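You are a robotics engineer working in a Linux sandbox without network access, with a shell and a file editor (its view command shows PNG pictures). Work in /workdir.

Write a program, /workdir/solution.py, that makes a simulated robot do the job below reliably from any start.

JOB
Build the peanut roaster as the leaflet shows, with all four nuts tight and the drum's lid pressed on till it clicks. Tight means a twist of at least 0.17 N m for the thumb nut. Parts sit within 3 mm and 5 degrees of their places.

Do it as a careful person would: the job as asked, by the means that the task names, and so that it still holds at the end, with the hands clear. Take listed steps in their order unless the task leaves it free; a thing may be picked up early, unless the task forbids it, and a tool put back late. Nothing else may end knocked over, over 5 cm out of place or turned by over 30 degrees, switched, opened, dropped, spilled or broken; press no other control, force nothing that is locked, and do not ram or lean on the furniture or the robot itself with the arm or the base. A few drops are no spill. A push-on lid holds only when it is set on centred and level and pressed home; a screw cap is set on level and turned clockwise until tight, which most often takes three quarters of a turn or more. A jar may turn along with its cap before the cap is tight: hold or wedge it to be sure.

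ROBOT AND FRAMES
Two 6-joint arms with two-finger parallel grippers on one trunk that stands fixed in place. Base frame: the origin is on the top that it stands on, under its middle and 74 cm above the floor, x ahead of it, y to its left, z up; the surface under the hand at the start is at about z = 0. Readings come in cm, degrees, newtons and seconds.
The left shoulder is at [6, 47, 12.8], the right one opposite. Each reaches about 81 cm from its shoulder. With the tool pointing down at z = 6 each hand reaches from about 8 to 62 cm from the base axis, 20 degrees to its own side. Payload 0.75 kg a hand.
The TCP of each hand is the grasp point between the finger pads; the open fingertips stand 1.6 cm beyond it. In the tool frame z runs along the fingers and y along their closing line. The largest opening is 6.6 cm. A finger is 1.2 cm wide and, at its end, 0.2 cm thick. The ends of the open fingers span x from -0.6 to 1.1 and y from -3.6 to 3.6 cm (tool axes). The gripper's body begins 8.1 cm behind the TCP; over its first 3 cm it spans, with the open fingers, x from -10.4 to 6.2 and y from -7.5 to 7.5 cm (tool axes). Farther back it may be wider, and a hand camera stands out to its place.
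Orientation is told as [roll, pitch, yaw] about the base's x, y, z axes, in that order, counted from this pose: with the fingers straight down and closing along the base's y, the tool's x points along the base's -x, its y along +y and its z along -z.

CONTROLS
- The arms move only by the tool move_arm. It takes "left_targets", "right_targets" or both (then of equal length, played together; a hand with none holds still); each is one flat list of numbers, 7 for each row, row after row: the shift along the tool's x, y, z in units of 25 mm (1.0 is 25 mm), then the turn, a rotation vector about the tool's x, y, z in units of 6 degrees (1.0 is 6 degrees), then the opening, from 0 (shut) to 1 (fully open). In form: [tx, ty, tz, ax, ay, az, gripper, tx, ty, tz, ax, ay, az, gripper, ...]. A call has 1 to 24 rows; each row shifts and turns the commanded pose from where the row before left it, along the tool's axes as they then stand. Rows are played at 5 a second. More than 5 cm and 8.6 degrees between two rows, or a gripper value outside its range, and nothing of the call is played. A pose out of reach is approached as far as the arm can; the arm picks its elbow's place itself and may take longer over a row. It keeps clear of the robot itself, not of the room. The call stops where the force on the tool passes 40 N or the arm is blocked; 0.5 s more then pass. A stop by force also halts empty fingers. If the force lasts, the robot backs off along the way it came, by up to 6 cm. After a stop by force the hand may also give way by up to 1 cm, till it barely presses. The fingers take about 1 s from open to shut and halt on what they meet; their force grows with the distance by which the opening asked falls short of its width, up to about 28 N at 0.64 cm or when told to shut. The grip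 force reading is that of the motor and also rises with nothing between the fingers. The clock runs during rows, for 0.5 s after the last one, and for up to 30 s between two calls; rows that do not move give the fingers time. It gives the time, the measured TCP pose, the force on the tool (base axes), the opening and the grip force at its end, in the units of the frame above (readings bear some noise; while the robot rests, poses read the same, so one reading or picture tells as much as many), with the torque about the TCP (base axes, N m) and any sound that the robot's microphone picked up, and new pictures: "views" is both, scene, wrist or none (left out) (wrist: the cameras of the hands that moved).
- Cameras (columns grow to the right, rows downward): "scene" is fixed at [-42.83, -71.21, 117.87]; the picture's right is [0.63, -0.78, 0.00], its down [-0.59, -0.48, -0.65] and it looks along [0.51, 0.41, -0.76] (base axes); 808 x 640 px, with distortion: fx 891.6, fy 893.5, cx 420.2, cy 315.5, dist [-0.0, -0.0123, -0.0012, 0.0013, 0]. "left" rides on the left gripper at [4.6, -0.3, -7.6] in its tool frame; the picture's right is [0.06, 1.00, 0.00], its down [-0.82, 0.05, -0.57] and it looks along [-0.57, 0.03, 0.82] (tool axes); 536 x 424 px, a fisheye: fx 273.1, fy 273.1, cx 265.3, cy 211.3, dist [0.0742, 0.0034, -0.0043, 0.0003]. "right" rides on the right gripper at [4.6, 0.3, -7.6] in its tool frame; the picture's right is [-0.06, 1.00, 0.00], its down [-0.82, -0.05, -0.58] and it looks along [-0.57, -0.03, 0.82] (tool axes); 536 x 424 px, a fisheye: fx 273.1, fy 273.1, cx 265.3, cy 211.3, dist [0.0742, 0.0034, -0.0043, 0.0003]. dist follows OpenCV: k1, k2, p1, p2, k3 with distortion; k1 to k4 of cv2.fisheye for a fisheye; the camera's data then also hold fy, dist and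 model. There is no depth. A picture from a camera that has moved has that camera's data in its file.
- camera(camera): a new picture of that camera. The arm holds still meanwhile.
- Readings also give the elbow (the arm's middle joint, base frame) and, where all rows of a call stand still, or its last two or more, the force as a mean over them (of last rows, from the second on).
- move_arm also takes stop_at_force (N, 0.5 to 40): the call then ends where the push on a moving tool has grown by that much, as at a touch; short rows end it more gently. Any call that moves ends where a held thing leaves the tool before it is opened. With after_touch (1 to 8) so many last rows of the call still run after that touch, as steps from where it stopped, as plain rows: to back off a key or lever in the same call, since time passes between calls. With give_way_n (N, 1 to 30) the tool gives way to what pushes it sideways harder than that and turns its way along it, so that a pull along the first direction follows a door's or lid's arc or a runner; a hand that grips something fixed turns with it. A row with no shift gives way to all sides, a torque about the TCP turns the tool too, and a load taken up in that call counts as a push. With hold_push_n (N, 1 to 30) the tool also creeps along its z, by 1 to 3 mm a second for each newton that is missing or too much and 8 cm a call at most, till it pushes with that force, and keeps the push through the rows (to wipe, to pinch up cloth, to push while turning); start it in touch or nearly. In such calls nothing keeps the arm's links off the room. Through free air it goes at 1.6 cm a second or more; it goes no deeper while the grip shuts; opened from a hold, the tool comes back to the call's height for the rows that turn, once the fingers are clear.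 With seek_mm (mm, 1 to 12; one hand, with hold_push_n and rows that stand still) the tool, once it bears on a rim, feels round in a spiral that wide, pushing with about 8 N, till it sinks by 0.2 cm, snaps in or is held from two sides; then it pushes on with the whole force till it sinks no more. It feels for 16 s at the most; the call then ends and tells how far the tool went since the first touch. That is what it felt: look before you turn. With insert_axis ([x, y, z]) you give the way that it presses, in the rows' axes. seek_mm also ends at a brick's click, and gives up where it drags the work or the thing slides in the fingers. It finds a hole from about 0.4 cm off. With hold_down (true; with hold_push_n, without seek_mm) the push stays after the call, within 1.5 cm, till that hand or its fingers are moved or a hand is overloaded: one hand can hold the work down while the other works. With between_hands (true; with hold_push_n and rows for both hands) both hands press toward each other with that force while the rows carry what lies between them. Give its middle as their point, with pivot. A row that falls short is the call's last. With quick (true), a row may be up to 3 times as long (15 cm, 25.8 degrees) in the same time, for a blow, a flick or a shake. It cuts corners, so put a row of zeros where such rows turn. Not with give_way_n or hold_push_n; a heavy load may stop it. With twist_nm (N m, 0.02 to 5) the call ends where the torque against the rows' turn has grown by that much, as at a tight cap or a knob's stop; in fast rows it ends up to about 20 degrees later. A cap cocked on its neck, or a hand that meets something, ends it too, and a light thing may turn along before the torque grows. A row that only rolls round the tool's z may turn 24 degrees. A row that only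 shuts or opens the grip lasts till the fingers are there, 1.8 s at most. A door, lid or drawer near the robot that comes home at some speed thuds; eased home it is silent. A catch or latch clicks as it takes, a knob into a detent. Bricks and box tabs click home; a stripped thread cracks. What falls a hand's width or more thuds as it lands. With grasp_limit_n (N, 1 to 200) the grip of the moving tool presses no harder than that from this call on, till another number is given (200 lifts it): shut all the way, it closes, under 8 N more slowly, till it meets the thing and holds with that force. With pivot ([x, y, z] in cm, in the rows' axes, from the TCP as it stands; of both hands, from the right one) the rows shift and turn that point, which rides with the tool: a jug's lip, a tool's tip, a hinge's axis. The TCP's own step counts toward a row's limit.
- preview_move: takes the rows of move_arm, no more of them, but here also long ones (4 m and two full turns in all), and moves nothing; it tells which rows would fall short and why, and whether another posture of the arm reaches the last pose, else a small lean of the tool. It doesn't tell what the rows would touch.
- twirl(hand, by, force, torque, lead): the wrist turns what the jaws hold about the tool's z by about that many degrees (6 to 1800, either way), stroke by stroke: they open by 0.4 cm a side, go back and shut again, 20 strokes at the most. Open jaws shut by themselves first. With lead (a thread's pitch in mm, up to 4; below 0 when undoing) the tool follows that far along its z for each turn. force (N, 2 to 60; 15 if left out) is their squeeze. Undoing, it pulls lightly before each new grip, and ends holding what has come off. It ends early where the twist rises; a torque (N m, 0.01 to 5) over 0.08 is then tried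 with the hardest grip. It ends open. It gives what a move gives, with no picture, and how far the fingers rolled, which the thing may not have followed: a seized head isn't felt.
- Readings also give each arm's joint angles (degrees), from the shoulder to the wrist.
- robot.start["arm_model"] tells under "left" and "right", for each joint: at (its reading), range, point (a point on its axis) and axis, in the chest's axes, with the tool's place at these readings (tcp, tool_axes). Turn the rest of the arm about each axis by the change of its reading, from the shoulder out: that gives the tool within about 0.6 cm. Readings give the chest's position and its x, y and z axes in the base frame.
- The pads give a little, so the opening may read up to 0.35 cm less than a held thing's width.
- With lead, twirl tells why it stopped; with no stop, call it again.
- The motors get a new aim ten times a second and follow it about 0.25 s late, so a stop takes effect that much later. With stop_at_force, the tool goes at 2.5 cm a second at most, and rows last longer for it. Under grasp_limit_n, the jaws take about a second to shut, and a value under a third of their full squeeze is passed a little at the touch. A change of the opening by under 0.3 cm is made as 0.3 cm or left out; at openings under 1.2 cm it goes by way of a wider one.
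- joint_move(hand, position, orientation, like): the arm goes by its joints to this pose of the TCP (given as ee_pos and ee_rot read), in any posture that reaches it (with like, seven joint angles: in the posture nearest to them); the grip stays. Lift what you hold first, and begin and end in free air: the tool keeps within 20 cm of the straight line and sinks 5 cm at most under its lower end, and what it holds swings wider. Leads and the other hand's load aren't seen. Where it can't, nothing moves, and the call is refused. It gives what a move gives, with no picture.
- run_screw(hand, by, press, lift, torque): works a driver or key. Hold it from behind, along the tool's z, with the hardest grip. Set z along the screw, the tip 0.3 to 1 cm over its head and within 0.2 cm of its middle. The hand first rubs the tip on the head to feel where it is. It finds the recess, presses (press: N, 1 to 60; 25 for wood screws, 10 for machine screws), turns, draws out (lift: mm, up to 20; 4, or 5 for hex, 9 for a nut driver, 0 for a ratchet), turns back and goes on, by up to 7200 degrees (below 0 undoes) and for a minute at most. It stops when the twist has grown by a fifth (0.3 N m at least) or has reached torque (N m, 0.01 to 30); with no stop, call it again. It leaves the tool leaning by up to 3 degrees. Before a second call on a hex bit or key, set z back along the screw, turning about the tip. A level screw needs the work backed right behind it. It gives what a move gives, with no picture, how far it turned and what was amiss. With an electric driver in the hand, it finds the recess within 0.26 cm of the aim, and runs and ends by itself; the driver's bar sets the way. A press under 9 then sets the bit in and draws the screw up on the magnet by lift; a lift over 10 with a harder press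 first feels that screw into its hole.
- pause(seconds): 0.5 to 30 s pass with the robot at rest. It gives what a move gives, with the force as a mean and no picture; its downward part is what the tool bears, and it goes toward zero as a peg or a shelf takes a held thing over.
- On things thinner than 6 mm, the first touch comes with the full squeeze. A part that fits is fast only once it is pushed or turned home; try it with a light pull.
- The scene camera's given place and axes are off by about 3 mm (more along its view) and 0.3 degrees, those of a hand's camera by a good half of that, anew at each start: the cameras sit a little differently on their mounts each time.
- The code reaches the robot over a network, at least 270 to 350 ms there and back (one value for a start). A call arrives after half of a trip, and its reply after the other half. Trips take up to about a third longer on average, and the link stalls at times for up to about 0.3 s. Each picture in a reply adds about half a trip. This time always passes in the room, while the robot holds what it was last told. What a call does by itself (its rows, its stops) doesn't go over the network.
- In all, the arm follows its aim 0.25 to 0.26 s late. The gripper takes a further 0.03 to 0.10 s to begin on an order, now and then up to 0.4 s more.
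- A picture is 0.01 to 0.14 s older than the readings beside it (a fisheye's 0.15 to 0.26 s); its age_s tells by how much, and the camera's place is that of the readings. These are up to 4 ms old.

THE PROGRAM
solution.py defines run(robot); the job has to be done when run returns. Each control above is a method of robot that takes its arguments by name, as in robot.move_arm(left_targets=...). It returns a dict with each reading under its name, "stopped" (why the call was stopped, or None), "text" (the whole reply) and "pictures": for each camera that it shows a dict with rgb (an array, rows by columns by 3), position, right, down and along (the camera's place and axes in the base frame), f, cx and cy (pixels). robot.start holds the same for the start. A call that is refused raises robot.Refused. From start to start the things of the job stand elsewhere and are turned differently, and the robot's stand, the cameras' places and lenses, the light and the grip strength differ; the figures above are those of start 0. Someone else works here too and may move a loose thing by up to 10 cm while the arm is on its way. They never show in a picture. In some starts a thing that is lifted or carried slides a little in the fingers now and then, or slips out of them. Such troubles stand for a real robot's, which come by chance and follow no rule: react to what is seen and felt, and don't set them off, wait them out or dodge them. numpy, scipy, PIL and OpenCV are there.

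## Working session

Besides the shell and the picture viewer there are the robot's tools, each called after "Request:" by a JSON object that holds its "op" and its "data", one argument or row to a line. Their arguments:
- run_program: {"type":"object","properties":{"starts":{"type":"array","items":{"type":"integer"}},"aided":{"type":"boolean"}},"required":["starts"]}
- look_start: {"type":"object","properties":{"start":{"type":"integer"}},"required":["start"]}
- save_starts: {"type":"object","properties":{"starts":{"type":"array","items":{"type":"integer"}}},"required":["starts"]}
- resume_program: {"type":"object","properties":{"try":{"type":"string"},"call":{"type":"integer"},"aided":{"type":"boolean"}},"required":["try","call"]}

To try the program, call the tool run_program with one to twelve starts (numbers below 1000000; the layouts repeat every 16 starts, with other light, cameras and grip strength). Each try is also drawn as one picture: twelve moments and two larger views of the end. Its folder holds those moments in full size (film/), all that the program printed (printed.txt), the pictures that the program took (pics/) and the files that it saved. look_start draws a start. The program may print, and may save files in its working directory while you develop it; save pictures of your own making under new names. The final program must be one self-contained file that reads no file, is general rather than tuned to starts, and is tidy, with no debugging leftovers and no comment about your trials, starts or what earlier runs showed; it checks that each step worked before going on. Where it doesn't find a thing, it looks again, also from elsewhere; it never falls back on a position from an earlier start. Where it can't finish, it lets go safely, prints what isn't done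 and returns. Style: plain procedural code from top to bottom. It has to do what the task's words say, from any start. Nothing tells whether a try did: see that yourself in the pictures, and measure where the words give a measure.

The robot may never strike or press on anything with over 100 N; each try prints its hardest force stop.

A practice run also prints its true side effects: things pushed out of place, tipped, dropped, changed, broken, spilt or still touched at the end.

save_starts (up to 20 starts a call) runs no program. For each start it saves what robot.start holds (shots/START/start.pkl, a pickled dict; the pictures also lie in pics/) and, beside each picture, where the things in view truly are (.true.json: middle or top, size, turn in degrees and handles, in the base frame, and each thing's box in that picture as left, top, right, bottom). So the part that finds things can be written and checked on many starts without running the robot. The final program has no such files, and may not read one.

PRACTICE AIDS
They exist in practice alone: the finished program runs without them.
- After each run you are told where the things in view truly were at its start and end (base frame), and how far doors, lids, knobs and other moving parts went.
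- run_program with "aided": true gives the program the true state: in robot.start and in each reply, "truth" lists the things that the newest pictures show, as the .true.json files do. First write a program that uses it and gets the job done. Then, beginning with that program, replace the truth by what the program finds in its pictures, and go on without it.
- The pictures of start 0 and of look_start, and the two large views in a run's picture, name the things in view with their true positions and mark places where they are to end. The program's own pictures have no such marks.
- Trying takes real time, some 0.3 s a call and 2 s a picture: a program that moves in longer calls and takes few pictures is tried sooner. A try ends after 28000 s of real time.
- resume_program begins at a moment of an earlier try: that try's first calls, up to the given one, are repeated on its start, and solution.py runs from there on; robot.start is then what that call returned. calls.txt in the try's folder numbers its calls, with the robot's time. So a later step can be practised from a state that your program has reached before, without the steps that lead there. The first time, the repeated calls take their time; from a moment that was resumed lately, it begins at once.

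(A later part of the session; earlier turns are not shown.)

```bash
cd /workdir && cat src/g_find.py
```

```text
# ---------------------------------------------------------------- finding things by colour and outline

COLOURS = {"base": "dark", "bar": "dark", "pan": "steel", "drum": "steel", "long": "blue", "short": "blue", "bridge": "red",
           "bearing": "brass", "nut": "brass", "lid": "brass", "cradle": "wood", "rack": "wood", "leaflet": "paper"}
# Limits of the logarithms of red over green, blue over green and green, counted from those of the table.
HUES = {"dark": (0.035, 0.24, -0.16, 0.14, -9, -0.36), "steel": (0.04, 0.17, -0.12, 0.1, -0.65, 9),
        "blue": (-9, 0.03, 0.12, 9, -9, 9), "red": (0.5, 9, -0.3, 9, -9, 9), "brass": (0.1, 9, -9, -0.54, -9, 9),
        "wood": (0.17, 0.45, -0.52, -0.14, -9, 9), "paper": (0.04, 0.2, -0.15, 0.1, 0.05, 9),
        "table": (-0.1, 0.04, -0.08, 0.06, -0.9, 9)}
FIXTURES = ("base", "cradle", "rack", "leaflet")
RESTS = {"bar": [np.eye(4), spin(x=90), spin(x=-90), spin(x=180)], "pan": [np.eye(4)],
         "long": [np.eye(4), spin(x=90), spin(x=-90)], "short": [np.eye(4), spin(x=90), spin(x=-90)],
         "bridge": [np.eye(4), spin(x=86), spin(x=-86)], "lid": [np.eye(4), spin(x=135)],
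         "bearing": [np.eye(4), spin(x=180)] + [spin(x=turn) for turn in (-90, 90)] + [spin(y=turn) for turn in (-90, 90)],
         "nut": [spin(x=turn) for turn in range(-135, 181, 45)],
         "drum": [spin(x=roll) for roll in (0, -25, 25, -55, 55)]}
COUNTS = {"drum": 1, "pan": 1, "long": 2, "short": 2, "bridge": 2, "lid": 1, "bearing": 2, "nut": 4, "bar": 4}
FLOOR = np.stack(np.meshgrid(np.arange(0, 72, 0.5), np.arange(-68, 68, 0.5), 0.0, indexing="ij"), axis=-1)[:, :, 0]


def hue_of(view):
    levels = np.log(cv2.GaussianBlur(view["lens"]["rgb"].astype(np.float32), (0, 0), 0.8) + 8)
    return cv2.transform(levels, np.float32([[1, -1, 0], [0, -1, 1], [0, 1, 0]]))


def learn_table_colour(views):
    """Note how one camera shows the table, which fills most of its views."""
    points, samples = FLOOR[20::4, 20:-20:4].reshape(-1, 3), []
    for view in views:
        pixels = pixels_of(view, points)
        x, y = pixels[in_picture(view, pixels, 20) & unhidden(view, points, ())].astype(int).T
        samples.append(hue_of(view)[y, x])
    samples = np.vstack(samples)
    greenish = samples[samples[:, 0] < np.percentile(samples[:, 0], 45)]
    alike = np.abs(samples - np.median(greenish, axis=0))[:, :2].max(axis=1) < 0.04
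    TABLE_HUES[views[0]["hand"]] = np.median(samples[alike], axis=0)


def colour_map(view, colour):
    """From 0 to 1, how well each pixel has this colour."""
    if "colours" not in view:
        hue, view["colours"] = hue_of(view) - TABLE_HUES[view["hand"]], {}
        for name, limits in HUES.items():
            margin = np.minimum(hue - np.float32(limits[::2]), np.float32(limits[1::2]) - hue) / np.float32([0.04, 0.05, 0.25])
            view["colours"][name] = (255 * np.clip(0.5 + margin.min(axis=2), 0, 1)).astype(np.uint8)
    return view["colours"][colour] / np.float32(255)


def evidence(view, colour, known):
    """1 where the view shows this colour, -1 where it shows another, 0 where it shows the robot or a known thing."""
    covered = view.setdefault("covered", {})
    if "robot" not in covered:
        robot = view["robot"] + [(ARM_FOOT, shift(*SHOULDERS[hand][:2])) for hand in HANDS]
        covered["robot"] = np.any([grown(silhouette(view, *item), 3) for item in robot], axis=0)
    blind = covered["robot"].copy()
    for thing in known:
        key = thing["pose"].tobytes()
        if COLOURS[thing["kind"]] != "wood":
            if key not in covered:
                outline = grown(silhouette(view, SHAPES[thing["kind"]], thing["pose"]), 2) > 0
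                covered[key] = outline & ((colour_map(view, COLOURS[thing["kind"]]) > 0.2) | (thing["kind"] in ("leaflet", "drum")))
            blind |= covered[key]
    return (2 * colour_map(view, colour) - 1) * ~blind


def agreement(views, maps, height):
    """For each place over the floor plan, how far the views agree that it has the colour."""
    sums, weights = 0, 0.7
    for view, colour in zip(views, maps):
        pixels = pixels_of(view, FLOOR + [0, 0, height]).astype(np.float32)
        votes = cv2.remap(colour, pixels, None, cv2.INTER_LINEAR) * in_picture(view, pixels, 12)
        sums, weights = sums + votes, weights + np.abs(votes)
    return sums / weights


def find_table_edge(views):
    """How far to the left the table goes."""
    table = agreement(views, [evidence(view, "table", []) for view in views], 0)[30:-10].mean(axis=0)
    return FLOOR[0, np.argmax(np.cumsum(np.where(FLOOR[0, :, 1] < 50, 1, table))), 1]


def spots(views, maps, known, heights, size, count):
    """The places on the table where a patch of about this size has the colour, the best first."""
    usable = (FLOOR[..., 1] < WORLD["edge"]) & (np.min([norm(FLOOR - SHOULDERS[hand], axis=2) for hand in HANDS], axis=0) < 70)
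    usable &= norm(FLOOR, axis=2) > 7
    for leaflet in (thing for thing in known if thing["kind"] == "leaflet"):
        x, y, _ = np.moveaxis(apply(inv(leaflet["pose"]), FLOOR), 2, 0)
        usable &= (x < -0.5) | (np.abs(y) > 21.5)
    layers = [np.maximum(agreement(views, maps, height), 0) * usable for height in heights]
    layers = [cv2.GaussianBlur(layer, (0, 0), size) - 0.7 * cv2.GaussianBlur(layer, (0, 0), 2.5 * size) for layer in layers]
    best, level, found = np.max(layers, axis=0), np.argmax(layers, axis=0), []
    while len(found) < count and best.max() > 0.03:
        at = np.unravel_index(best.argmax(), best.shape)
        found.append(FLOOR[at] + [0, 0, heights[level[at]]])
        best[norm(FLOOR - FLOOR[at], axis=2) < 1 + min(1.5 * size, 2.5)] = 0
    return found


def best_views(views, place, radius, count):
    """The numbers of the views that show most of a ball round the place."""
    points = place + radius * 0.7 * box(-1, 1, -1, 1, 0, 0.3)
    worth = [np.mean(in_picture(view, pixels_of(view, points), 10) & unhidden(view, points, ())) ** 2
             * view["lens"]["f"] * (view["camera"][2, 3] - place[2]) / np.sum((view["camera"][:3, 3] - place) ** 2) for view in views]
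    return [i for i in np.argsort(worth)[::-1][:count] if worth[i] > 0.5]


def colour_fit(views, maps, shape, frame):
    """How far the colour fills the shape's outline and stops there."""
    sums = np.zeros((2, 2))
    for view, colour in zip(views, maps):
        inside = silhouette(view, shape, frame)
        for row, mask in zip(sums, (inside, grown(inside, 4) - grown(inside, 1))):
            votes = colour[mask > 0]
            row += votes.sum(), np.abs(votes).sum() + 0.15 * len(votes) + 1
    return sums[0, 0] / sums[0, 1] - 0.5 * sums[1, 0] / sums[1, 1]


def resting(kind, turn, place, ground):
    """The pose of a thing turned so, with its middle over the place and its lowest point (the drum: its axis) at this height."""
    corners = np.zeros((1, 3)) if kind == "drum" else apply(turn, SHAPES[kind]["corners"])
    x, y, _ = (corners.min(axis=0) + corners.max(axis=0)) / 2
    return shift(place[0] - x, place[1] - y, ground - corners[:, 2].min()) @ turn


def blockers_near(things, place, reach):
    return [(SHAPES[thing["kind"]], thing["pose"]) for thing in things
            if norm(apply(thing["pose"], SHAPES[thing["kind"]]["middle"]) - place) < reach + SHAPES[thing["kind"]]["radius"]]


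def squared(kind, frame):
    """The same pose, with a round part turned about its own axis till its x axis lies level."""
    if kind not in ("nut", "lid") or frame[2, 2] > 0.995:
        return frame
    level = unit(np.cross(UP, frame[:3, 2]))
    return pose(frame[:3, 3], np.c_[level, np.cross(frame[:3, 2], level), frame[:3, 2]])


def judge(kind, frame, views, maps, known, spreads=(3, 2, 2, 1.5, 1, 1)):
    """Fit a thing of this kind from a pose near its own, and tell how convincing that is."""
    shape = SHAPES[kind]
    doubt = [1, 1, 0.03, 0.1, 0.1, 5] if kind in FIXTURES else [1, 1, 1, 12, 12, 12]
    fit = fit_shape(views, shape, frame, doubt, blockers_near(known, frame[:3, 3], shape["radius"] + 8), spreads)
    fit["pose"] = squared(kind, fit["pose"])
    sunk = max(0.0, -0.3 - apply(fit["pose"], shape["corners"])[:, 2].min())
    return dict(fit, kind=kind, merit=fit["score"] + 0.3 * colour_fit(views, maps, shape, fit["pose"]) - 0.2 * sunk - 0.04 * (fit["pose"][2, 2] < -0.4))


def search_near(kind, place, views, maps, known, turns, grounds):
    """The likeliest pose of a thing of this kind near the place."""
    shape = SHAPES[kind]
    chosen = best_views(views, place, min(shape["radius"], 8), 10 if kind == "drum" else 6)
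    if not chosen:
        return {"merit": -1.0}
    views, maps, rises = [views[i] for i in chosen], [maps[i] for i in chosen], np.array(grounds) - grounds[0]
    rough = [slide_jointly(views[:4], maps, shape, resting(kind, turn, place, grounds[0]), 1 + min(0.45 * shape["radius"], 4), rises)
             for turn in turns]
    fine, twist = [], min(20 / shape["radius"], 5)
    for _, frame in sorted(rough, key=lambda found: -found[0])[:6]:
        middle = apply(frame, shape["middle"])
        turned = [shift(*middle) @ spin(z=yaw) @ shift(*-middle) @ frame for yaw in (-twist, 0, twist)]
        fine.append(max((slide_jointly(views, maps, shape, start, 1.3, (-0.5, 0, 0.5)) for start in turned), key=lambda found: found[0]))
    fits = [judge(kind, frame, views, maps, known) for _, frame in sorted(fine, key=lambda found: -found[0])[:3]]
    best = max(fits, key=lambda fit: fit["merit"])
    if kind == "drum":
        best = max(best, judge(kind, best["pose"] @ spin(z=180), views, maps, known), key=lambda fit: fit["merit"])
    return best


def turns_of(kind):
    """The ways in which a part may lie."""
    step = 30 if kind in ("nut", "lid") else 15 if kind == "bearing" else 10
    round_about = kind in ("nut", "lid")
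    return [spin(z=yaw) @ rest for rest in RESTS[kind] for yaw in range(0, 360 if kind == "lid" else 180, step)
            if yaw == 0 or not round_about or abs(rest[2, 2]) < 0.99]


def find_parts(kind, count, views, known, hints=()):
    """Up to so many parts of a kind that are none of the known things."""
    shape, found, tried = SHAPES[kind], [], {}
    heights = {"drum": (5, 8), "long": (0.5, 2.5, 4.5), "short": (0.5, 2.5, 4.5)}.get(kind, (0.8, 1.7, 2.6))
    size = 1.3 if kind == "bar" else 0.6 * shape["radius"] ** 0.8
    grounds = (4.3, 5.3, 6.5, 7.8) if kind == "drum" else (0, 0.5, 1)
    while len(found) < count:
        maps = [evidence(view, COLOURS[kind], known + found) for view in views]
        best = {"merit": FOUND - 0.08 * (kind == "drum")}
        for place in list(hints) + spots(views, maps, known, heights, size, count - len(found) + 7):
            key = tuple(place)
            if key not in tried:
                tried[key] = search_near(kind, place, views, maps, known + found, turns_of(kind), grounds)
            fit = tried[key]
            if fit["merit"] > best["merit"] and is_apart(fit, known + found):
                best = fit
            if best["merit"] > SURE - 0.15 * (kind == "drum"):
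                break
        if "pose" not in best:
            break
        found.append(best)
    return found


def is_apart(thing, others):
    """Whether the thing does not lie deep in one of the others."""
    shape = SHAPES[thing["kind"]]
    for other in others:
        points = apply(inv(other["pose"]) @ thing["pose"], shape["skin"])
        if np.mean(depth_outside(SHAPES[other["kind"]], points) < (0.15 if COLOURS[other["kind"]] == COLOURS[thing["kind"]] else -0.1)) > 0.4:
            return False
    return True


def find_board(kind, side, views, known):
    """The wooden board on this side."""
    maps = [evidence(view, "wood", known) for view in views]
    wood = ((agreement(views, maps, 1) > -0.3) * (side * FLOOR[..., 1] > 0)).astype(np.float32)
    offsets, guesses = FLOOR[:101, :101] - FLOOR[50, 50], []
    for yaw in range(-45, 45):
        beyond = (np.abs(apply(spin(z=-yaw), offsets)) - SHAPES[kind]["corners"].max(axis=0))[..., :2].max(axis=2)
        merits = cv2.filter2D(wood, -1, (np.clip(-2 * beyond, -1, 1) * (np.abs(beyond) < 3)).astype(np.float32), borderType=cv2.BORDER_CONSTANT)
        guesses.append((merits.max(), pose(FLOOR[np.unravel_index(merits.argmax(), merits.shape)]) @ spin(z=yaw)))
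    frame = max(guesses, key=lambda guess: guess[0])[1]
    chosen = best_views(views, frame[:3, 3], 10, 8)
    views, maps = [views[i] for i in chosen], [maps[i] for i in chosen]
    return judge(kind, slide_jointly(views, maps, SHAPES[kind], frame, 0.6, [0])[1], views, maps, known)


def find_leaflet(views, known):
    maps = [evidence(view, "paper", known) for view in views]
    return search_near("leaflet", np.array([60.0, 1, 12]), views, maps, known, [spin(z=yaw) for yaw in range(-20, 21, 4)], [0])


def find_racked_panels(rack, views, known):
    """The panels that stand in the rack's slots."""
    panels = [{"kind": kind, "pose": rack["pose"] @ shift(x, y, 1)} for kind, x, y in RACK_SLOTS]
    for _ in range(2):
        for number, panel in enumerate(panels):
            others = known + panels[:number] + panels[number + 1:]
            near = [views[i] for i in best_views(views, panel["pose"][:3, 3] + 3 * UP, 6, 6)]
            maps = [evidence(view, "blue", others) for view in near]
            blockers = blockers_near(others, panel["pose"][:3, 3], 12)
            frame = slide_jointly(near, maps, SHAPES[panel["kind"]], panel["pose"], 0.6, [0], blockers)[1]
            panels[number] = judge(panel["kind"], frame, near, maps, others)
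    return [panel for panel in panels if panel["merit"] > FOUND - 0.08]


TABLE_HUES = {}
FOUND, SURE = 0.58, 0.78
```

```bash
cd /workdir && cat src/h_plan.py
```

```text
# ---------------------------------------------------------------- room and routes

PARK = np.array([10.0, -15, 105, 0, 90, 0])


def other_hand(hand):
    return HANDS[1 - HANDS.index(hand)]


def body_of(thing):
    return body(SHAPES[thing["kind"]], thing["pose"])


def arm_bodies(hand, q):
    """The arm at these joint readings, with what it holds."""
    arm = ARMS[hand]
    tool = true_tool(arm["errors"], hand, q)
    bodies = hand_bodies(tool, max(arm["opening"], arm["held"]["width"] if arm["held"] else 0)) + link_bodies(hand, q)
    return bodies + ([body(SHAPES[arm["held"]["part"]["kind"]], tool @ arm["held"]["grip"])] if arm["held"] else [])


def surroundings(*leave_out):
    """Everything but the arms, what they hold and the things to leave out."""
    leave_out += tuple(arm["held"]["part"] for arm in ARMS.values() if arm["held"])
    fixed = [(TABLE, np.eye(4)), (BACK_WALL, np.eye(4)), (POLE, np.eye(4)), (WALL, shift(y=WORLD["edge"] + 2.5))]
    fixed += [(ARM_FOOT, shift(*SHOULDERS[hand][:2])) for hand in HANDS]
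    return [body(*item) for item in fixed] + [body_of(thing) for thing in WORLD["things"] if not any(thing is out for out in leave_out)]


def obstacles_for(hand):
    return surroundings() + arm_bodies(other_hand(hand), read_joints(other_hand(hand)))


def strain(q, tools):
    """How awkward these joint readings and tool poses are; endless where the arm cannot take them."""
    lean = np.arccos(np.clip(-tools[..., 2, 2], -1, 1))
    near_limits = np.exp((JOINT_LOW - q) / 7) + np.exp((q - JOINT_HIGH) / 7)
    cost = lean ** 2 + near_limits @ [1, 1, 2, 1, 2, 1] + (q[..., 3] / 120) ** 2 + (q[..., 5] / 300) ** 2
    return np.where(within_reach(q), cost, np.inf)


def lifted(hand, q, height):
    """Joint readings that have the tool so much higher, drawn in toward the shoulder as far as that takes."""
    tool = true_tool(ARMS[hand]["errors"], hand, q)
    inward = unit((SHOULDERS[hand] - tool[:3, 3]) * [1, 1, 0])
    for pull in np.arange(0, 1.5 * height, 1.0):
        higher = joints_to(hand, shift(*(height * UP + pull * inward)) @ tool)
        if within_reach(higher) and np.abs(higher - q).max() < 70:
            return higher
    return q


def is_clear(hand, corners, obstacles, margin, end_margins):
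    """Whether the way through the corners keeps its distance, which may be less near its ends."""
    steps = [corners[0]] + short_rows(hand, corners[0], corners[1:], stride=max(1.5, margin), turn=8)
    places = np.array([tool_at(hand, q)[:3, 3] for q in steps])
    gone = np.r_[0, np.cumsum(norm(np.diff(places, axis=0), axis=1))]
    needs = np.minimum(margin, np.minimum(0.6 * end_margins[0] + 0.15 * gone, 0.6 * end_margins[1] + 0.15 * (gone[-1] - gone)))
    order = np.argsort(np.arange(len(steps)) % 4, kind="stable")
    return all(clearance(arm_bodies(hand, steps[i]), obstacles, needs[i]) >= needs[i] for i in order)


def route(hand, goal):
    """Corners of a free way for the arm to the joint readings goal."""
    start, obstacles = read_joints(hand), obstacles_for(hand)
    end_margins = [clearance(arm_bodies(hand, q), obstacles, 3) for q in (start, goal)]
    end_margins = [margin if margin > 0 else margin / 0.5 - 0.1 for margin in end_margins]
    chance = np.random.default_rng(0)
    for margin in (3.0, 1.5, 0.8):
        ways = [[]] + [[lifted(hand, start, a), lifted(hand, goal, b)] for a, b in ((4, 4), (8, 8), (4, 12), (12, 4), (14, 14), (22, 22))]
        for _ in range(12 if margin > 1 else 60):
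            ends = [lifted(hand, q, chance.uniform(3, 14)) for q in (start, goal)]
            middle = (start + goal + PARK * SIGNS[hand] * 2) / 4 + chance.normal(size=6) * [15, 12, 12, 20, 20, 20]
            ways.append([ends[0], np.clip(middle, JOINT_LOW + 3, JOINT_HIGH - 3), ends[1]])
        for way in ways:
            if is_clear(hand, [start] + way + [goal], obstacles, margin, end_margins):
                return way + [goal]
    raise Trouble("no free way for the %s arm" % hand)


# ---------------------------------------------------------------- grasps

LIFT = 5.0
ENTRY = {"pan": 0.3, "bar": 0.6, "long": 5.2, "short": 5.2, "bridge": 2.0, "nut": 1.25, "bearing": 2.25, "drum": 1.6, "lid": 0.9}


def pinches(points, closing, width, depths, cost=0.0, tilts=range(-180, 180, 15), final=True, middle=0.35):
    """Grasps that close along one direction at these points of a part, with the tips so deep beyond them."""
    closing, found = np.array(closing, float), []
    down = -UP if closing[2] == 0 else np.array([0.0, 1.0, 0.0])
    for point in points:
        for way in (closing, -closing):
            upright = pose(point, np.c_[np.cross(way, down), way, down])
            found += [{"frame": upright @ spin(y=tilt) @ shift(-middle, 0, depth - 1.5), "width": width, "final": final,
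                       "cost": cost + 0.03 * point[0] ** 2 + 1.5 * (depths[0] - depth) + 0.5 * np.radians(tilt if final else 0) ** 2}
                      for tilt in tilts for depth in depths]
    return found


def all_grasps():
    x_axis, y_axis, z_axis = np.eye(3)
    around = [spin(z=yaw)[:3, 0] for yaw in range(0, 180, 15)]
    leaning, along = range(-60, 61, 10), (0, -1.8, 1.8, -3.4, 3.4)
    grasps = {
        "bar": pinches([(x, 0, 1.2) for x in along], y_axis, 0.8, (0.7, 0.35, -0.05))
        + pinches([(x, 0, 1.0) for x in along], z_axis, 2.0, (0.2, 0), final=False)
        + pinches([(x, 0, 1.21) for x in (-4.45, 4.45)], z_axis, 1.58, (0.2, 0), final=False),
        "pan": pinches([(x, y, 1.3) for x in (0, -3.2, 3.2) for y in (-4.25, 4.25)], y_axis, 0.3, (0.65,), tilts=leaning)
        + pinches([(x, 0, 1.3) for x in (-7.1, 7.1)], x_axis, 0.3, (0.65,), tilts=leaning),
        "bridge": pinches([(0, 0, 2.9)], y_axis, 1.36, (1.0,)) + pinches([(0, 0, 4.4)], x_axis, 4.14, (0.9, 0.4), 0.2),
        "bearing": pinches([(0, 0, 0.65)], y_axis, 2.2, (0.4,), tilts=range(-120, 121, 15))
        + pinches([(0, 0, 1.6)], x_axis, 2.2, (0.8, 0.3), 1.0, final=False)
        + pinches([(-1.1, 0, 1.8), (1.1, 0, 1.8)], y_axis, 2.2, (0.5,), 1.0, final=False),
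        "nut": [grasp for way in around for grasp in pinches([(0, 0, 1.0)], way, 2.4, (0.55,), tilts=[0], middle=0.1)
                + pinches([(0, 0, 0.95)], way, 2.4, (0.4,), 0.2, [tilt for tilt in range(-180, 180, 10) if tilt], False)],
        "lid": [grasp for way in around for grasp in pinches([(0, 0, 1.95)], way, 1.4, (0.6,), tilts=leaning)
                + pinches([(0, 0, 0.6)], way, 4.62, (0.3,), 1.0, range(-180, 180, 30), False)],
        "drum": [grasp for way in around for grasp in pinches([(0, 0, 5.15)], way, 4.06, (0.7, 0.3), abs(way[1]), range(-90, 91, 10))]}
    for kind, places in (("long", along), ("short", (0, -1.5, 1.5, -3, 3))):
        grasps[kind] = (pinches([(x, 0, 4.0) for x in places], y_axis, 0.3, (1.1,))
                        + pinches([(x, 0, 2.55) for x in places], z_axis, 5.1, (0.03,), final=False))
    return grasps


GRASPS = all_grasps()


def grasp_costs(hand, frame, grasps):
    """What it costs the hand to hold a part at this pose by each of the grasps, and to lift it."""
    tools = frame @ np.array([grasp["frame"] for grasp in grasps])
    low, high = joints_to(hand, tools), joints_to(hand, shift(z=LIFT) @ tools)
    cost = (strain(low, tools) + strain(high, tools)) / 2
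    return np.where((np.abs(high - low).max(axis=1) < 30) & (tools[:, 2, 2] < -0.15), cost, np.inf)


def grasp_room(hand, kind, frame, grasp, obstacles, spare_widths):
    """The cost of the hand's nearness to other things in this grasp, and the best opening of its fingers."""
    tool, best = frame @ grasp["frame"], (np.inf, None)
    links = link_bodies(hand, joints_to(hand, tool))
    for spare in spare_widths:
        opening = min(grasp["width"] + spare, OPEN)
        least = clearance(hand_bodies(tool, opening), obstacles, 0.3)
        if least > 0.06 and clearance(hand_bodies(tool, opening), [body(SHAPES[kind], frame)], 0.1) > 0.05:
            above = min(clearance(hand_bodies(shift(z=rise) @ tool, opening) + links, obstacles, 1.0) for rise in (0.8, 2.5, LIFT))
            if above > 0.1:
                best = min(best, (0.03 / least + 0.4 / above + 0.8 / spare - 0.9, opening))
            if above > 0.8:
                break
    return best


def cheapest(costs, extra_cost, best=np.inf, slack=0.05):
    """About the least sum, if under best, of a known cost and an extra one that is dear to work out, and its place in costs."""
    where = None
    for flat in np.argsort(costs, axis=None):
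        at = np.unravel_index(flat, costs.shape)
        if costs[at] >= best - slack:
            break
        total = costs[at] + extra_cost(*at)
        if total < best:
            best, where = total, at
    return best, where


def remembered(function):
    known = {}
    return lambda *key: known[key] if key in known else known.setdefault(key, function(*key))


def picks_of(hand, part, frame):
    """The grasps by which the hand holds the part or might take it at this pose, their costs and a check of their room."""
    held, kind = ARMS[hand]["held"], part["kind"]
    if frame is None:
        grasps = [dict(held, frame=inv(held["grip"]))] if held else []
        return grasps, np.zeros(len(grasps)), lambda number: (0.0, None)
    grasps, obstacles = GRASPS[kind], surroundings(part)
    costs = grasp_costs(hand, frame, grasps) + [grasp["cost"] for grasp in grasps]
    return grasps, costs, remembered(lambda number: grasp_room(hand, kind, frame, grasps[number], obstacles, (2.2, 1.4, 0.8)))


def places_of(hand, part, grasps, targets, final):
    """The costs of setting the part down at each target by each grasp, and a check of their room."""
    obstacles = surroundings(part)
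    costs = np.array([grasp_costs(hand, target, grasps) for target in targets])
    if final:
        frames = shift(z=ENTRY[part["kind"]]) @ np.array([grasp["frame"] for grasp in grasps])
        elbows = np.array([joints_to(hand, target @ frames)[:, 2] for target in targets])
        costs = 2 * costs + np.exp((52 - elbows) / 14) + np.where([grasp["final"] for grasp in grasps], 0, np.inf)
    return costs, remembered(lambda t, g: grasp_room(hand, part["kind"], targets[t], grasps[g], obstacles, (1.4, 0.8)))


def plan_direct(part, frame, targets, final):
    """The best way for one hand to take the part from the frame (None: it is held) to one of the targets."""
    best = {"cost": np.inf}
    for hand in HANDS:
        grasps, pick_costs, pick_room = picks_of(hand, part, frame)
        if np.isfinite(pick_costs).any():
            costs, place_room = places_of(hand, part, grasps, targets, final)
            cost, at = cheapest(costs + pick_costs, lambda t, g: pick_room(g)[0] + (place_room(t, g)[0] if pick_room(g)[0] < np.inf else 0), best["cost"])
            if at:
                best = {"cost": cost, "hand": hand, "grasp": grasps[at[1]], "opening": pick_room(at[1])[1],
                        "target": targets[at[0]], "release": place_room(*at)[1], "final": final}
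    return best


def free_spots(part, count):
    """Places on the bare table, within reach of both arms, where there is room for the part and the fingers."""
    obstacles, radius = surroundings(part)[1:], SHAPES[part["kind"]]["radius"]
    probe = make_shape([lathe([(radius, 0.2), (radius, 3)], sides=12)], spacing=1)
    worth = {}
    for place in FLOOR[20:100:3, 96:178:3].reshape(-1, 3):
        reach = max(norm((place - SHOULDERS[hand])[:2]) for hand in HANDS)
        room = clearance([body(probe, pose(place))], obstacles, 4.5)
        if room > 1:
            worth[tuple(place)] = room - 0.4 * max(reach - 52, 0) - 0.3 * max(15 - place[0], 0) - 0.02 * reach
    found = []
    for place in sorted(worth, key=worth.get, reverse=True):
        if len(found) < count and all(norm(np.subtract(place, other)) > 4 for other in found):
            found.append(place)
    return found


def plan_stopover(part, frame, targets):
    """The best way to set the part down where it can be taken to its targets, or else where it lies more as it should."""
    kind, best = part["kind"], {"cost": np.inf}
    if kind == "drum":
        rolled = [plan_direct(part, frame, [targets[0] @ spin(x=side * roll)], False) for roll in (15, 30, 45, 60) for side in (-1, 1)]
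        return min((dict(plan, cost=plan["cost"] + number, seated=True) for number, plan in enumerate(rolled)), key=lambda plan: plan["cost"])
    rests = {"nut": [spin(x=tilt) for tilt in (0, 20, 42, 90)], "lid": [spin(x=tilt) for tilt in (0, 25)],
             "bearing": [np.eye(4), spin(x=15), spin(x=-15), spin(x=90), spin(x=-90), spin(y=90), spin(y=-90)]}.get(kind, [np.eye(4)])
    for rest in rests:
        for place in free_spots(part, 3):
            stops = [resting(kind, spin(z=yaw) @ rest, place, 0) for yaw in range(0, 360, 30)]
            while stops:
                plan = plan_direct(part, frame, stops, False)
                if plan["cost"] >= best["cost"]:
                    break
                stops = [stop for stop in stops if stop is not plan["target"]]
                settled = resting(kind, spin(z=heading(plan["target"][:3, 0])), place, 0) if rest[2, 2] > 0.9 else plan["target"]
                plan["cost"] += min(plan_direct(part, settled, targets, True)["cost"], 50)
                best = min(best, plan, key=lambda plan: plan["cost"])
                if plan["cost"] < 50 or kind in ("nut", "lid"):
                    break
        if best["cost"] < np.inf:
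            break
    return best


def plan_meeting(kind, giver, given, taken):
    """The best pose in the air for a part that the giver holds by one grasp and the other hand is to take by another."""
    taker, obstacles = other_hand(giver), surroundings()
    hands = hand_bodies(given["frame"], given["width"] + 1.5)
    room = min(clearance(hand_bodies(taken["frame"] @ shift(z=-back), min(taken["width"] + spare, OPEN)), hands, 1.5)
               for back, spare in ((0, 0), (0, 2), (2.5, 2), (5, OPEN)))
    if room < 0.5 or clearance(hand_bodies(taken["frame"], min(taken["width"] + 1, OPEN)), [body(SHAPES[kind], np.eye(4))], 0.1) < 0.05:
        return np.inf, None
    frames = MEETINGS @ shift(*-SHAPES[kind]["middle"])
    tools = {giver: frames @ given["frame"], taker: frames @ taken["frame"]}
    joints = {hand: joints_to(hand, tools[hand]) for hand in HANDS}
    costs = sum(strain(joints[hand], tools[hand]) + strain(joints_to(hand, tools[hand] @ shift(z=-6)), tools[hand]) for hand in HANDS) / 4

    def crowding(number):
        arms = [hand_bodies(tools[hand][number], 2) + link_bodies(hand, joints[hand][number]) for hand in HANDS]
        free = min(clearance(arms[0] + arms[1], obstacles, 2), clearance(arms[0][2:], arms[1][3:], 2), clearance(arms[0][3:], arms[1], 2))
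        return 0 if free >= 2 else np.inf

    cost, at = cheapest(costs, crowding, 4)
    return (cost + 2 / room, frames[at]) if at else (np.inf, None)


MEETINGS = np.array([pose(place, turn) for place in ((22, 0, 24), (30, 0, 26)) for turn in Rotation.random(1500, random_state=0).as_matrix()])


def plan_handover(part, frame, targets):
    """The best way to pass the part through the air to the hand that sets it down, or failing that just to the other hand."""
    kind, best = part["kind"], {"cost": np.inf}
    for giver in HANDS:
        grasps, pick_costs, pick_room = picks_of(giver, part, frame)
        if not np.isfinite(pick_costs).any():
            continue
        choices = GRASPS[kind]
        costs, place_room = places_of(other_hand(giver), part, choices, targets, True)
        take_costs = np.minimum(costs.min(axis=0), [30 if grasp["final"] else 40 for grasp in choices]) + [grasp["cost"] for grasp in choices]
        apart = True
        for back, least in ((-1, 3), (10, 14)):
            given, taken = ([apply(grasp["frame"], [0, 0, -back]) for grasp in each] for each in (grasps, choices))
            apart = apart & (norm(np.array(given)[:, None] - taken, axis=2) > least)
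        meeting = remembered(lambda g, t: plan_meeting(kind, giver, grasps[g], choices[t]))

        def extra_cost(g, t):
            cost = pick_room(g)[0]
            cost += place_room(costs[:, t].argmin(), t)[0] if cost < np.inf and costs[:, t].min() < 30 else 0
            return cost + meeting(g, t)[0] - 1.5 if cost < np.inf else cost

        cost, at = cheapest(np.where(apart, pick_costs[:, None] + take_costs, np.inf), extra_cost, best["cost"], 0.4)
        if at:
            best = {"cost": cost, "hand": giver, "grasp": grasps[at[0]], "opening": pick_room(at[0])[1],
                    "meeting": meeting(*at)[1], "taken": choices[at[1]]}
    return best


def holder_of(part):
    return next((hand for hand in HANDS if ARMS[hand]["held"] and ARMS[hand]["held"]["part"] is part), None)


def plan_for(part, targets):
    """The next leg of the part's way to one of the targets."""
    frame = None if holder_of(part) else part["pose"]
    plan = plan_direct(part, frame, targets, True)
    if plan["cost"] > 12:
        detour = (plan_handover if part["kind"] in ("bar", "long", "short") else plan_stopover)(part, frame, targets)
        plan = min(plan, dict(detour, cost=detour["cost"] + 6), key=lambda plan: plan["cost"])
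    return plan


def loose_parts(kind):
    return [thing for thing in WORLD["things"] if thing["kind"] == kind and "seat" not in thing]


def easiest(kind, targets):
    """The loose part of this kind that is best taken next, and the plan for it."""
    best, chosen = {"cost": np.inf}, None
    for planner in (lambda part: plan_direct(part, part["pose"], targets, True), lambda part: plan_for(part, targets)):
        for part in sorted(loose_parts(kind), key=lambda part: norm(part["pose"][:3, 3] - targets[0][:3, 3])):
            plan = planner(part)
            if plan["cost"] < best["cost"]:
                best, chosen = plan, part
            if best["cost"] < 12:
                return chosen, best
    return chosen, best


def seats_in_order():
    """For each step of the leaflet, the kind of part and its pose on the base."""
    ends, posts = (POST_X, -POST_X), [(x, y) for x in (POST_X, -POST_X) for y in (POST_Y, -POST_Y)]
    return ([("pan", shift(z=1))] + [("bar", shift(x, 0, 1.98) @ spin(z=90)) for x in (4.8, 1.6, -1.6, -4.8)]
            + [("long", shift(0, y, 1)) for y in (POST_Y, -POST_Y)] + [("short", shift(x, 0, 1) @ spin(z=90)) for x in ends[::-1]]
            + [("bridge", shift(x, 0, 6.2) @ spin(z=90)) for x in ends[::-1]] + [("nut", shift(x, y, 6.95)) for x, y in posts]
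            + [("bearing", shift(x, 0, 9.97) @ spin(z=90)) for x in ends] + [("drum", shift(z=11.15)), ("lid", shift(z=16.3))])


def targets_for(kind, seat):
    """The poses in which a part of this kind sits in the seat."""
    step = {"drum": 360, "nut": 15, "lid": 15}.get(kind, 180)
    return [seat @ spin(z=yaw) for yaw in range(0, 360, step)]
```

```bash
cd /workdir && cat src/i_act.py
```

```text
# ---------------------------------------------------------------- the survey

SURVEY = np.array([[10, -15, 105, -20, 115, -15], [15, -15, 110, -25, 90, -60], [5, 25, 65, -20, 100, -85],
                   [25, -15, 110, -35, 65, -145], [35, 0, 95, 15, 105, 20], [50, 15, 75, -15, 60, -125],
                   [60, 15, 75, -10, 105, -30], [75, 10, 75, 0, 95, 75], [25, 30, 60, 35, 110, 70],
                   [25, 5, 100, 45, 60, 140], [55, -10, 95, 30, 65, 120]], float)
SURVEY_ORDER = {"left": (10, 9, 8, 7, 6, 5, 4, 0, 1, 2, 3, 0), "right": (0, 1, 2, 3, 0, 4, 5, 6, 7, 8, 9, 10)}


def survey():
    """Look over the table with both hands, calibrate them and find everything."""
    views = []
    drive({hand: [PARK * SIGNS[hand]] for hand in HANDS})
    for numbers in zip(*(SURVEY_ORDER[hand] for hand in HANDS)):
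        drive({hand: [SURVEY[number] * SIGNS[hand]] for hand, number in zip(HANDS, numbers)})
        views += [look(hand) for hand in HANDS]
    drive({hand: [PARK * SIGNS[hand]] for hand in HANDS})
    scene = look(None)
    things = WORLD["things"]
    things.append({"kind": "base", "pose": calibrate(views, scene), "seat": np.eye(4)})
    views.append(scene)
    WORLD["edge"] = find_table_edge(views)
    things.append(find_leaflet(views, things))
    things += [find_board("rack", -1, views, things), find_board("cradle", 1, views, things)]
    things += find_racked_panels(things[2], views, things)
    for kind, count in COUNTS.items():
        things += find_parts(kind, count - len(loose_parts(kind)), views, things)


# ---------------------------------------------------------------- carrying


def base():
    return WORLD["things"][0]


def carried_along():
    """Bring the poses of held parts up to date."""
    for hand, arm in ARMS.items():
        if arm["held"]:
            arm["held"]["part"]["pose"] = tool_now(hand) @ arm["held"]["grip"]


def check_grip(hand):
    """Raise Trouble where the part has left the fingers."""
    held = ARMS[hand]["held"]
    if held and width_now(hand) < held["shut"] - max(0.12, 0.3 * held["shut"]):
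        ARMS[hand]["held"] = None
        held["part"]["lost"] = True
        raise Trouble("the %s slipped out" % held["part"]["kind"])
    carried_along()


def make_way(hand, goals):
    """Send the other arm off where it stands near this one at any of these joint readings."""
    other = other_hand(hand)
    bodies = arm_bodies(other, read_joints(other))
    if min(clearance(arm_bodies(hand, q), bodies, 4) for q in goals) < 4:
        travel(other, PARK * SIGNS[other])


def travel(hand, goal, then=()):
    """Take the arm by a free way to the joint readings goal, and on through those in then."""
    if ARMS[hand]["astray"]:
        regain_aim(hand)
    try:
        corners = route(hand, goal)
    except Trouble:
        other = other_hand(hand)
        if ARMS[other]["held"] or np.abs(read_joints(other) - PARK * SIGNS[other]).max() < 5:
            raise
        move(other, route(other, PARK * SIGNS[other]), learnt=False)
        corners = route(hand, goal)
    ARMS[hand]["lag"] = np.zeros(6)
    arrived = move(hand, corners + list(then))
    check_grip(hand)
    if not arrived:
        raise Trouble("the %s arm was stopped: %s" % (hand, ROBOT["reply"]["stopped"]))
    learn_lag(hand, 0.6)


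def rise(hand, height, stride=2.0):
    """Lift the hand straight up, as far as it reaches, and then inward."""
    q, tool = read_joints(hand), tool_now(hand)
    corners = [lifted(hand, q, part * height) for part in (0.25, 0.5, 0.75, 1)]
    risen = move(hand, corners, stride, learnt=False)
    check_grip(hand)
    return risen and tool_now(hand)[2, 3] > tool[2, 3] + 0.5 * height


def known_but(*things):
    return [thing for thing in WORLD["things"] if not thing.get("lost") and not any(thing is other for other in things)]


def look_at_loose(hand, part):
    """Measure a loose part from the hand's camera above it; tells whether it is still there."""
    kind, view, known = part["kind"], look(hand), known_but(part)
    shape, colour = SHAPES[kind], evidence(view, COLOURS[kind], known)
    blockers = blockers_near(known, part["pose"][:3, 3], shape["radius"] + 4)
    starts = [part["pose"], slide_jointly([view], [colour], shape, part["pose"], 0.8, [0], blockers)[1]]
    fit = best_fit([view], shape, starts, [0.5, 0.5, 0.12, 3, 3, 5], blockers, prior=part["pose"])
    merit = fit["score"] + 0.3 * colour_fit([view], [colour], shape, fit["pose"])
    note("look", kind, "merit", merit, fit["score"], "moved", pose_step(inv(part["pose"]) @ fit["pose"]))
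    if merit > 0.5:
        part["pose"] = fit["pose"]
    return merit > 0.5


def close_on(hand, part, grasp):
    """Shut the fingers on the part and check that they have it."""
    set_fingers(hand, 0)
    note("shut", part["kind"], width_now(hand), ROBOT["reply"][hand + "_finger_force"])
    if not -0.45 < width_now(hand) - grasp["width"] < 0.4 or width_now(hand) < 0.04:
        set_fingers(hand, grasp["width"] + 1.5)
        return False
    grip = inv(tool_now(hand)) @ part["pose"]
    miss = pose_step(grip @ grasp["frame"])
    grip = step_pose(miss * [1, 0, 1, 0, 1, 0]) @ inv(grasp["frame"])
    ARMS[hand]["held"] = {"part": part, "grip": grip, "width": grasp["width"], "shut": width_now(hand), "final": grasp["final"]}
    return True


def pick(part, plan):
    """Take a loose part by the planned grasp and lift it."""
    hand, grasp = plan["hand"], plan["grasp"]
    ARMS[hand]["opening"] = OPEN
    low, obstacles = joints_to(hand, part["pose"] @ grasp["frame"]), surroundings()
    heights = [lifted(hand, low, height) for height in (6.5, 9, 12, 15)]
    above = next((q for q in heights if clearance(arm_bodies(hand, q), obstacles, 1) >= 1), heights[-1])
    make_way(hand, [low, above])
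    travel(hand, above)
    if not look_at_loose(hand, part):
        part["lost"] = True
        raise Trouble("the %s is not where it was" % part["kind"])
    tool = part["pose"] @ grasp["frame"]
    ARMS[hand]["opening"] = plan["opening"]
    move(hand, [joints_to(hand, shift(z=4.5) @ tool)] + line(hand, shift(z=4.5) @ tool, shift(z=3) @ tool), 1.2)
    learn_lag(hand, 0.6)
    for _ in range(3):
        move(hand, line(hand, shift(z=3) @ tool, tool), 1.0)
        miss = pose_step(inv(tool) @ tool_now(hand))
        note("reach", part["kind"], miss, ROBOT["reply"][hand + "_ft_force"])
        if abs(miss[0]) < 0.2 and abs(miss[1]) < 0.3 and abs(miss[2]) < 0.2:
            break
        learn_lag(hand, 0.7)
        move(hand, [joints_to(hand, shift(z=3) @ tool)], 1.5)
    taken = close_on(hand, part, grasp)
    rise(hand, 6)
    if not taken:
        raise Trouble("the fingers missed the %s" % part["kind"])
    part.pop("seat", None)


def let_go(hand, opening, height=LIFT + 1):
    carried_along()
    ARMS[hand]["held"] = None
    set_fingers(hand, opening)
    rise(hand, height)


def put_down(part, plan):
    """Set a held part down for a while."""
    hand = plan["hand"]
    tool = plan["target"] @ inv(ARMS[hand]["held"]["grip"])
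    above = joints_to(hand, shift(z=LIFT) @ tool)
    make_way(hand, [above, joints_to(hand, tool)])
    travel(hand, above)
    move(hand, line(hand, shift(z=LIFT) @ tool, shift(z=-0.25) @ tool), 1.0)
    check_grip(hand)
    let_go(hand, plan["release"])
    landed = plan["target"]
    part["pose"] = resting(part["kind"], spin(z=heading(landed[:3, 0])), apply(landed, SHAPES[part["kind"]]["middle"]), 0) if landed[2, 2] > 0.9 else landed


# ---------------------------------------------------------------- measuring at the roaster


def mounted():
    return [thing for thing in WORLD["things"] if "seat" in thing and not holder_of(thing)]


def watch_poses(hand, centre):
    """Tool poses from which the hand's camera looks at the centre, and their joint readings."""
    cameras = []
    for azimuth in range(0, 360, 20):
        for elevation in (25, 40, 55):
            for distance in (19, 24, 30):
                facing = shift(*centre) @ spin(z=azimuth) @ spin(y=-elevation) @ shift(x=distance) @ spin(y=-90) @ spin(z=90)
                cameras += [facing @ spin(z=roll) @ spin(x=-14) for roll in range(0, 360, 45)]
    tools = np.array(cameras) @ inv(ARMS[hand]["mount"])
    return tools, joints_to(hand, tools)


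def post_watcher(holder, part, frame, ways):
    """Put the free hand where its camera sees the part at this pose and stays clear of the holder at the joint readings ways."""
    hand, shape = other_hand(holder), SHAPES[part["kind"]]
    points = apply(frame, shape["skin"][::max(1, len(shape["skin"]) // 60)])
    points = np.vstack([points, points - ENTRY[part["kind"]] * 0.3 * UP - UP * HOVER])
    centre, tool = points.mean(axis=0), true_tool(ARMS[holder]["errors"], holder, ways[0])
    ARMS[hand]["opening"] = OPEN
    tools, joints = watch_poses(hand, centre)
    tools, joints = np.vstack([tools, [tool_now(hand)]]), np.vstack([joints, read_joints(hand)])
    eyes = (tools @ ARMS[hand]["mount"])[:, :3, 3]
    sight = unit(centre - eyes)
    costs = 0.3 * strain(joints, tools) + norm(centre - eyes, axis=1) / 10 - 1.0 * np.minimum(np.abs(sight @ tool[:3, 1]), 0.7)
    costs += np.minimum(np.abs(joints - joints[-1]).max(axis=1) / 60, 0.5) + np.abs(joints - joints[-1]).max(axis=1) / 300
    near, arm = surroundings(), [each for q in ways for each in arm_bodies(holder, q)]
    hiding = finger_frames(tool, ARMS[holder]["held"]["width"]) + [(PALM, tool)] + blockers_near(mounted(), centre, 10)

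    def hindrance(number):
        view = {"camera": tools[number] @ ARMS[hand]["mount"], "robot": finger_frames(tools[number], OPEN), **ARMS[hand]["optics"]}
        shown = np.mean(in_picture(view, pixels_of(view, points), 25) & unhidden(view, points, hiding))
        bodies = arm_bodies(hand, joints[number])
        return 4 * (1 - shown) if shown > 0.1 and clearance(bodies, near, 2.5) >= 2.5 and clearance(bodies, arm, 3) >= 3 else np.inf

    _, at = cheapest(costs, hindrance, slack=0.9)
    if at and at[0] < len(tools) - 1:
        travel(hand, joints[at])
    return bool(at)


def register(views, blockers):
    """Find the roaster in the views, and set their cameras right by it."""
    things = mounted()
    whole = joined([(SHAPES[thing["kind"]], thing["seat"]) for thing in things if thing["kind"] != "drum"])
    blockers = blockers + [(SHAPES["drum"], thing["pose"]) for thing in things if thing["kind"] == "drum"]
    starts = [base()["pose"], slide_jointly(views, [None] * len(views), whole, base()["pose"], 1.2, [0], blockers)[1]]
    fit = best_fit(views, whole, starts[int(norm(starts[0] - starts[1]) < 0.2):], [1, 1, 0.003, 0.01, 0.01, 3], blockers, spreads=(4, 3, 2, 1.5))
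    note("base", fit["score"], pose_step(inv(base()["pose"]) @ fit["pose"])[[0, 1, 5]])
    for thing in things:
        thing["pose"] = fit["pose"] @ thing["seat"]
    for view in views:
        own = fit_shape([view], whole, fit["pose"], [0.15, 0.15, 0.15, 0.25, 0.25, 0.25], blockers, (3, 2, 1.5, 1, 1, 1))
        note("  cam", view["hand"], own["score"], round(own["length"]), pose_step(inv(fit["pose"]) @ own["pose"]))
        view["camera"] = fit["pose"] @ inv(own["pose"]) @ view["camera"]
    return fit["score"]


def measure_held(hand, views):
    """Find how the part lies in the fingers."""
    held, tool = ARMS[hand]["held"], tool_now(hand)
    part, expected = held["part"], tool @ held["grip"]
    shape, blockers = SHAPES[part["kind"]], blockers_near(known_but(held["part"]), expected[:3, 3], 12)
    maps = [evidence(view, COLOURS[part["kind"]], known_but(part)) for view in views]
    tip = tool @ shift(0.35, 0, 1)
    swivelled = [tip @ spin(y=angle) @ inv(tip) @ expected for angle in (0, -5, 5, -10, 10, -18, 18, -30, 30)]
    slid = sorted((slide_jointly(views, maps, shape, frame, 0.7, (-0.6, -0.3, 0, 0.3, 0.6), blockers) for frame in swivelled), key=lambda found: -found[0])
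    fit = best_fit(views, shape, [expected] + [frame for _, frame in slid[:2]], [0.6, 0.2, 0.6, 1, 10, 1], blockers, axes=tool[:3, :3], prior=expected)
    note("held", part["kind"], fit["score"], round(fit["length"]), "grip change", pose_step(inv(tip) @ fit["pose"] @ inv(expected) @ tip))
    held["grip"], part["pose"] = inv(tool) @ fit["pose"], fit["pose"]
    return fit["score"]


def refit(views, thing, doubt=(0.2, 0.2, 0.2, 2, 2, 2)):
    """Measure a thing on the roaster anew."""
    blockers = blockers_near(known_but(thing), thing["pose"][:3, 3], 12)
    return fit_shape(views, SHAPES[thing["kind"]], thing["pose"], doubt, blockers, (2, 2, 1.5, 1, 1, 1))


def seat_now(kind, seat, views):
    """Where a part of this kind is to go, by the thing that takes it."""
    wanted = base()["pose"] @ seat
    hosts = [thing for thing in mounted() if thing["kind"] == HOSTS.get(kind, "base")]
    hosts = hosts if kind == "drum" else sorted(hosts, key=lambda thing: norm(thing["pose"][:3, 3] - wanted[:3, 3]))[:1]
    frames = [refit(views, host)["pose"] @ inv(host.get("meant", np.eye(4))) @ seat for host in hosts]
    if kind == "drum":
        ends = [apply(frame, apply(inv(seat) @ host["meant"], [0, 0, 1.18])) for frame, host in zip(frames, hosts)]
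        return pose(np.mean(ends, axis=0), wanted[:3, :3]) @ spin(z=wrap(heading(ends[0] - ends[1]) - heading(wanted[:3, 0]), 180))
    return frames[0] if kind == "lid" else pose(frames[0][:3, 3]) @ spin(z=heading(frames[0][:3, 0]))


HOVER = 1.0
HOSTS = {"bar": "pan", "bearing": "bridge", "drum": "bearing", "lid": "drum"}


def nearest_target(kind, seat, frame):
    """The pose in the seat that takes the least turn from this one."""
    if kind in ("nut", "lid"):
        swing = np.cross(frame[:3, 2], seat[:3, 2])
        return pose(seat[:3, 3], spin(*np.degrees(np.arcsin(norm(swing))) * unit(swing))[:3, :3] @ frame[:3, :3])
    return max(targets_for(kind, seat), key=lambda target: np.trace(target[:3, :3].T @ frame[:3, :3]))


def observe(hand, seat, watched=True):
    """Look at the held part and its seat; gives the pose that the part is to have."""
    part = ARMS[hand]["held"]["part"]
    carried_along()
    views = [look(hand)] + [look(other_hand(hand))] * watched
    register(views, [(SHAPES[part["kind"]], part["pose"])])
    measure_held(hand, views)
    target = nearest_target(part["kind"], seat_now(part["kind"], seat, views), part["pose"])
    note("  off", pose_step(inv(target) @ part["pose"]))
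    return target
```

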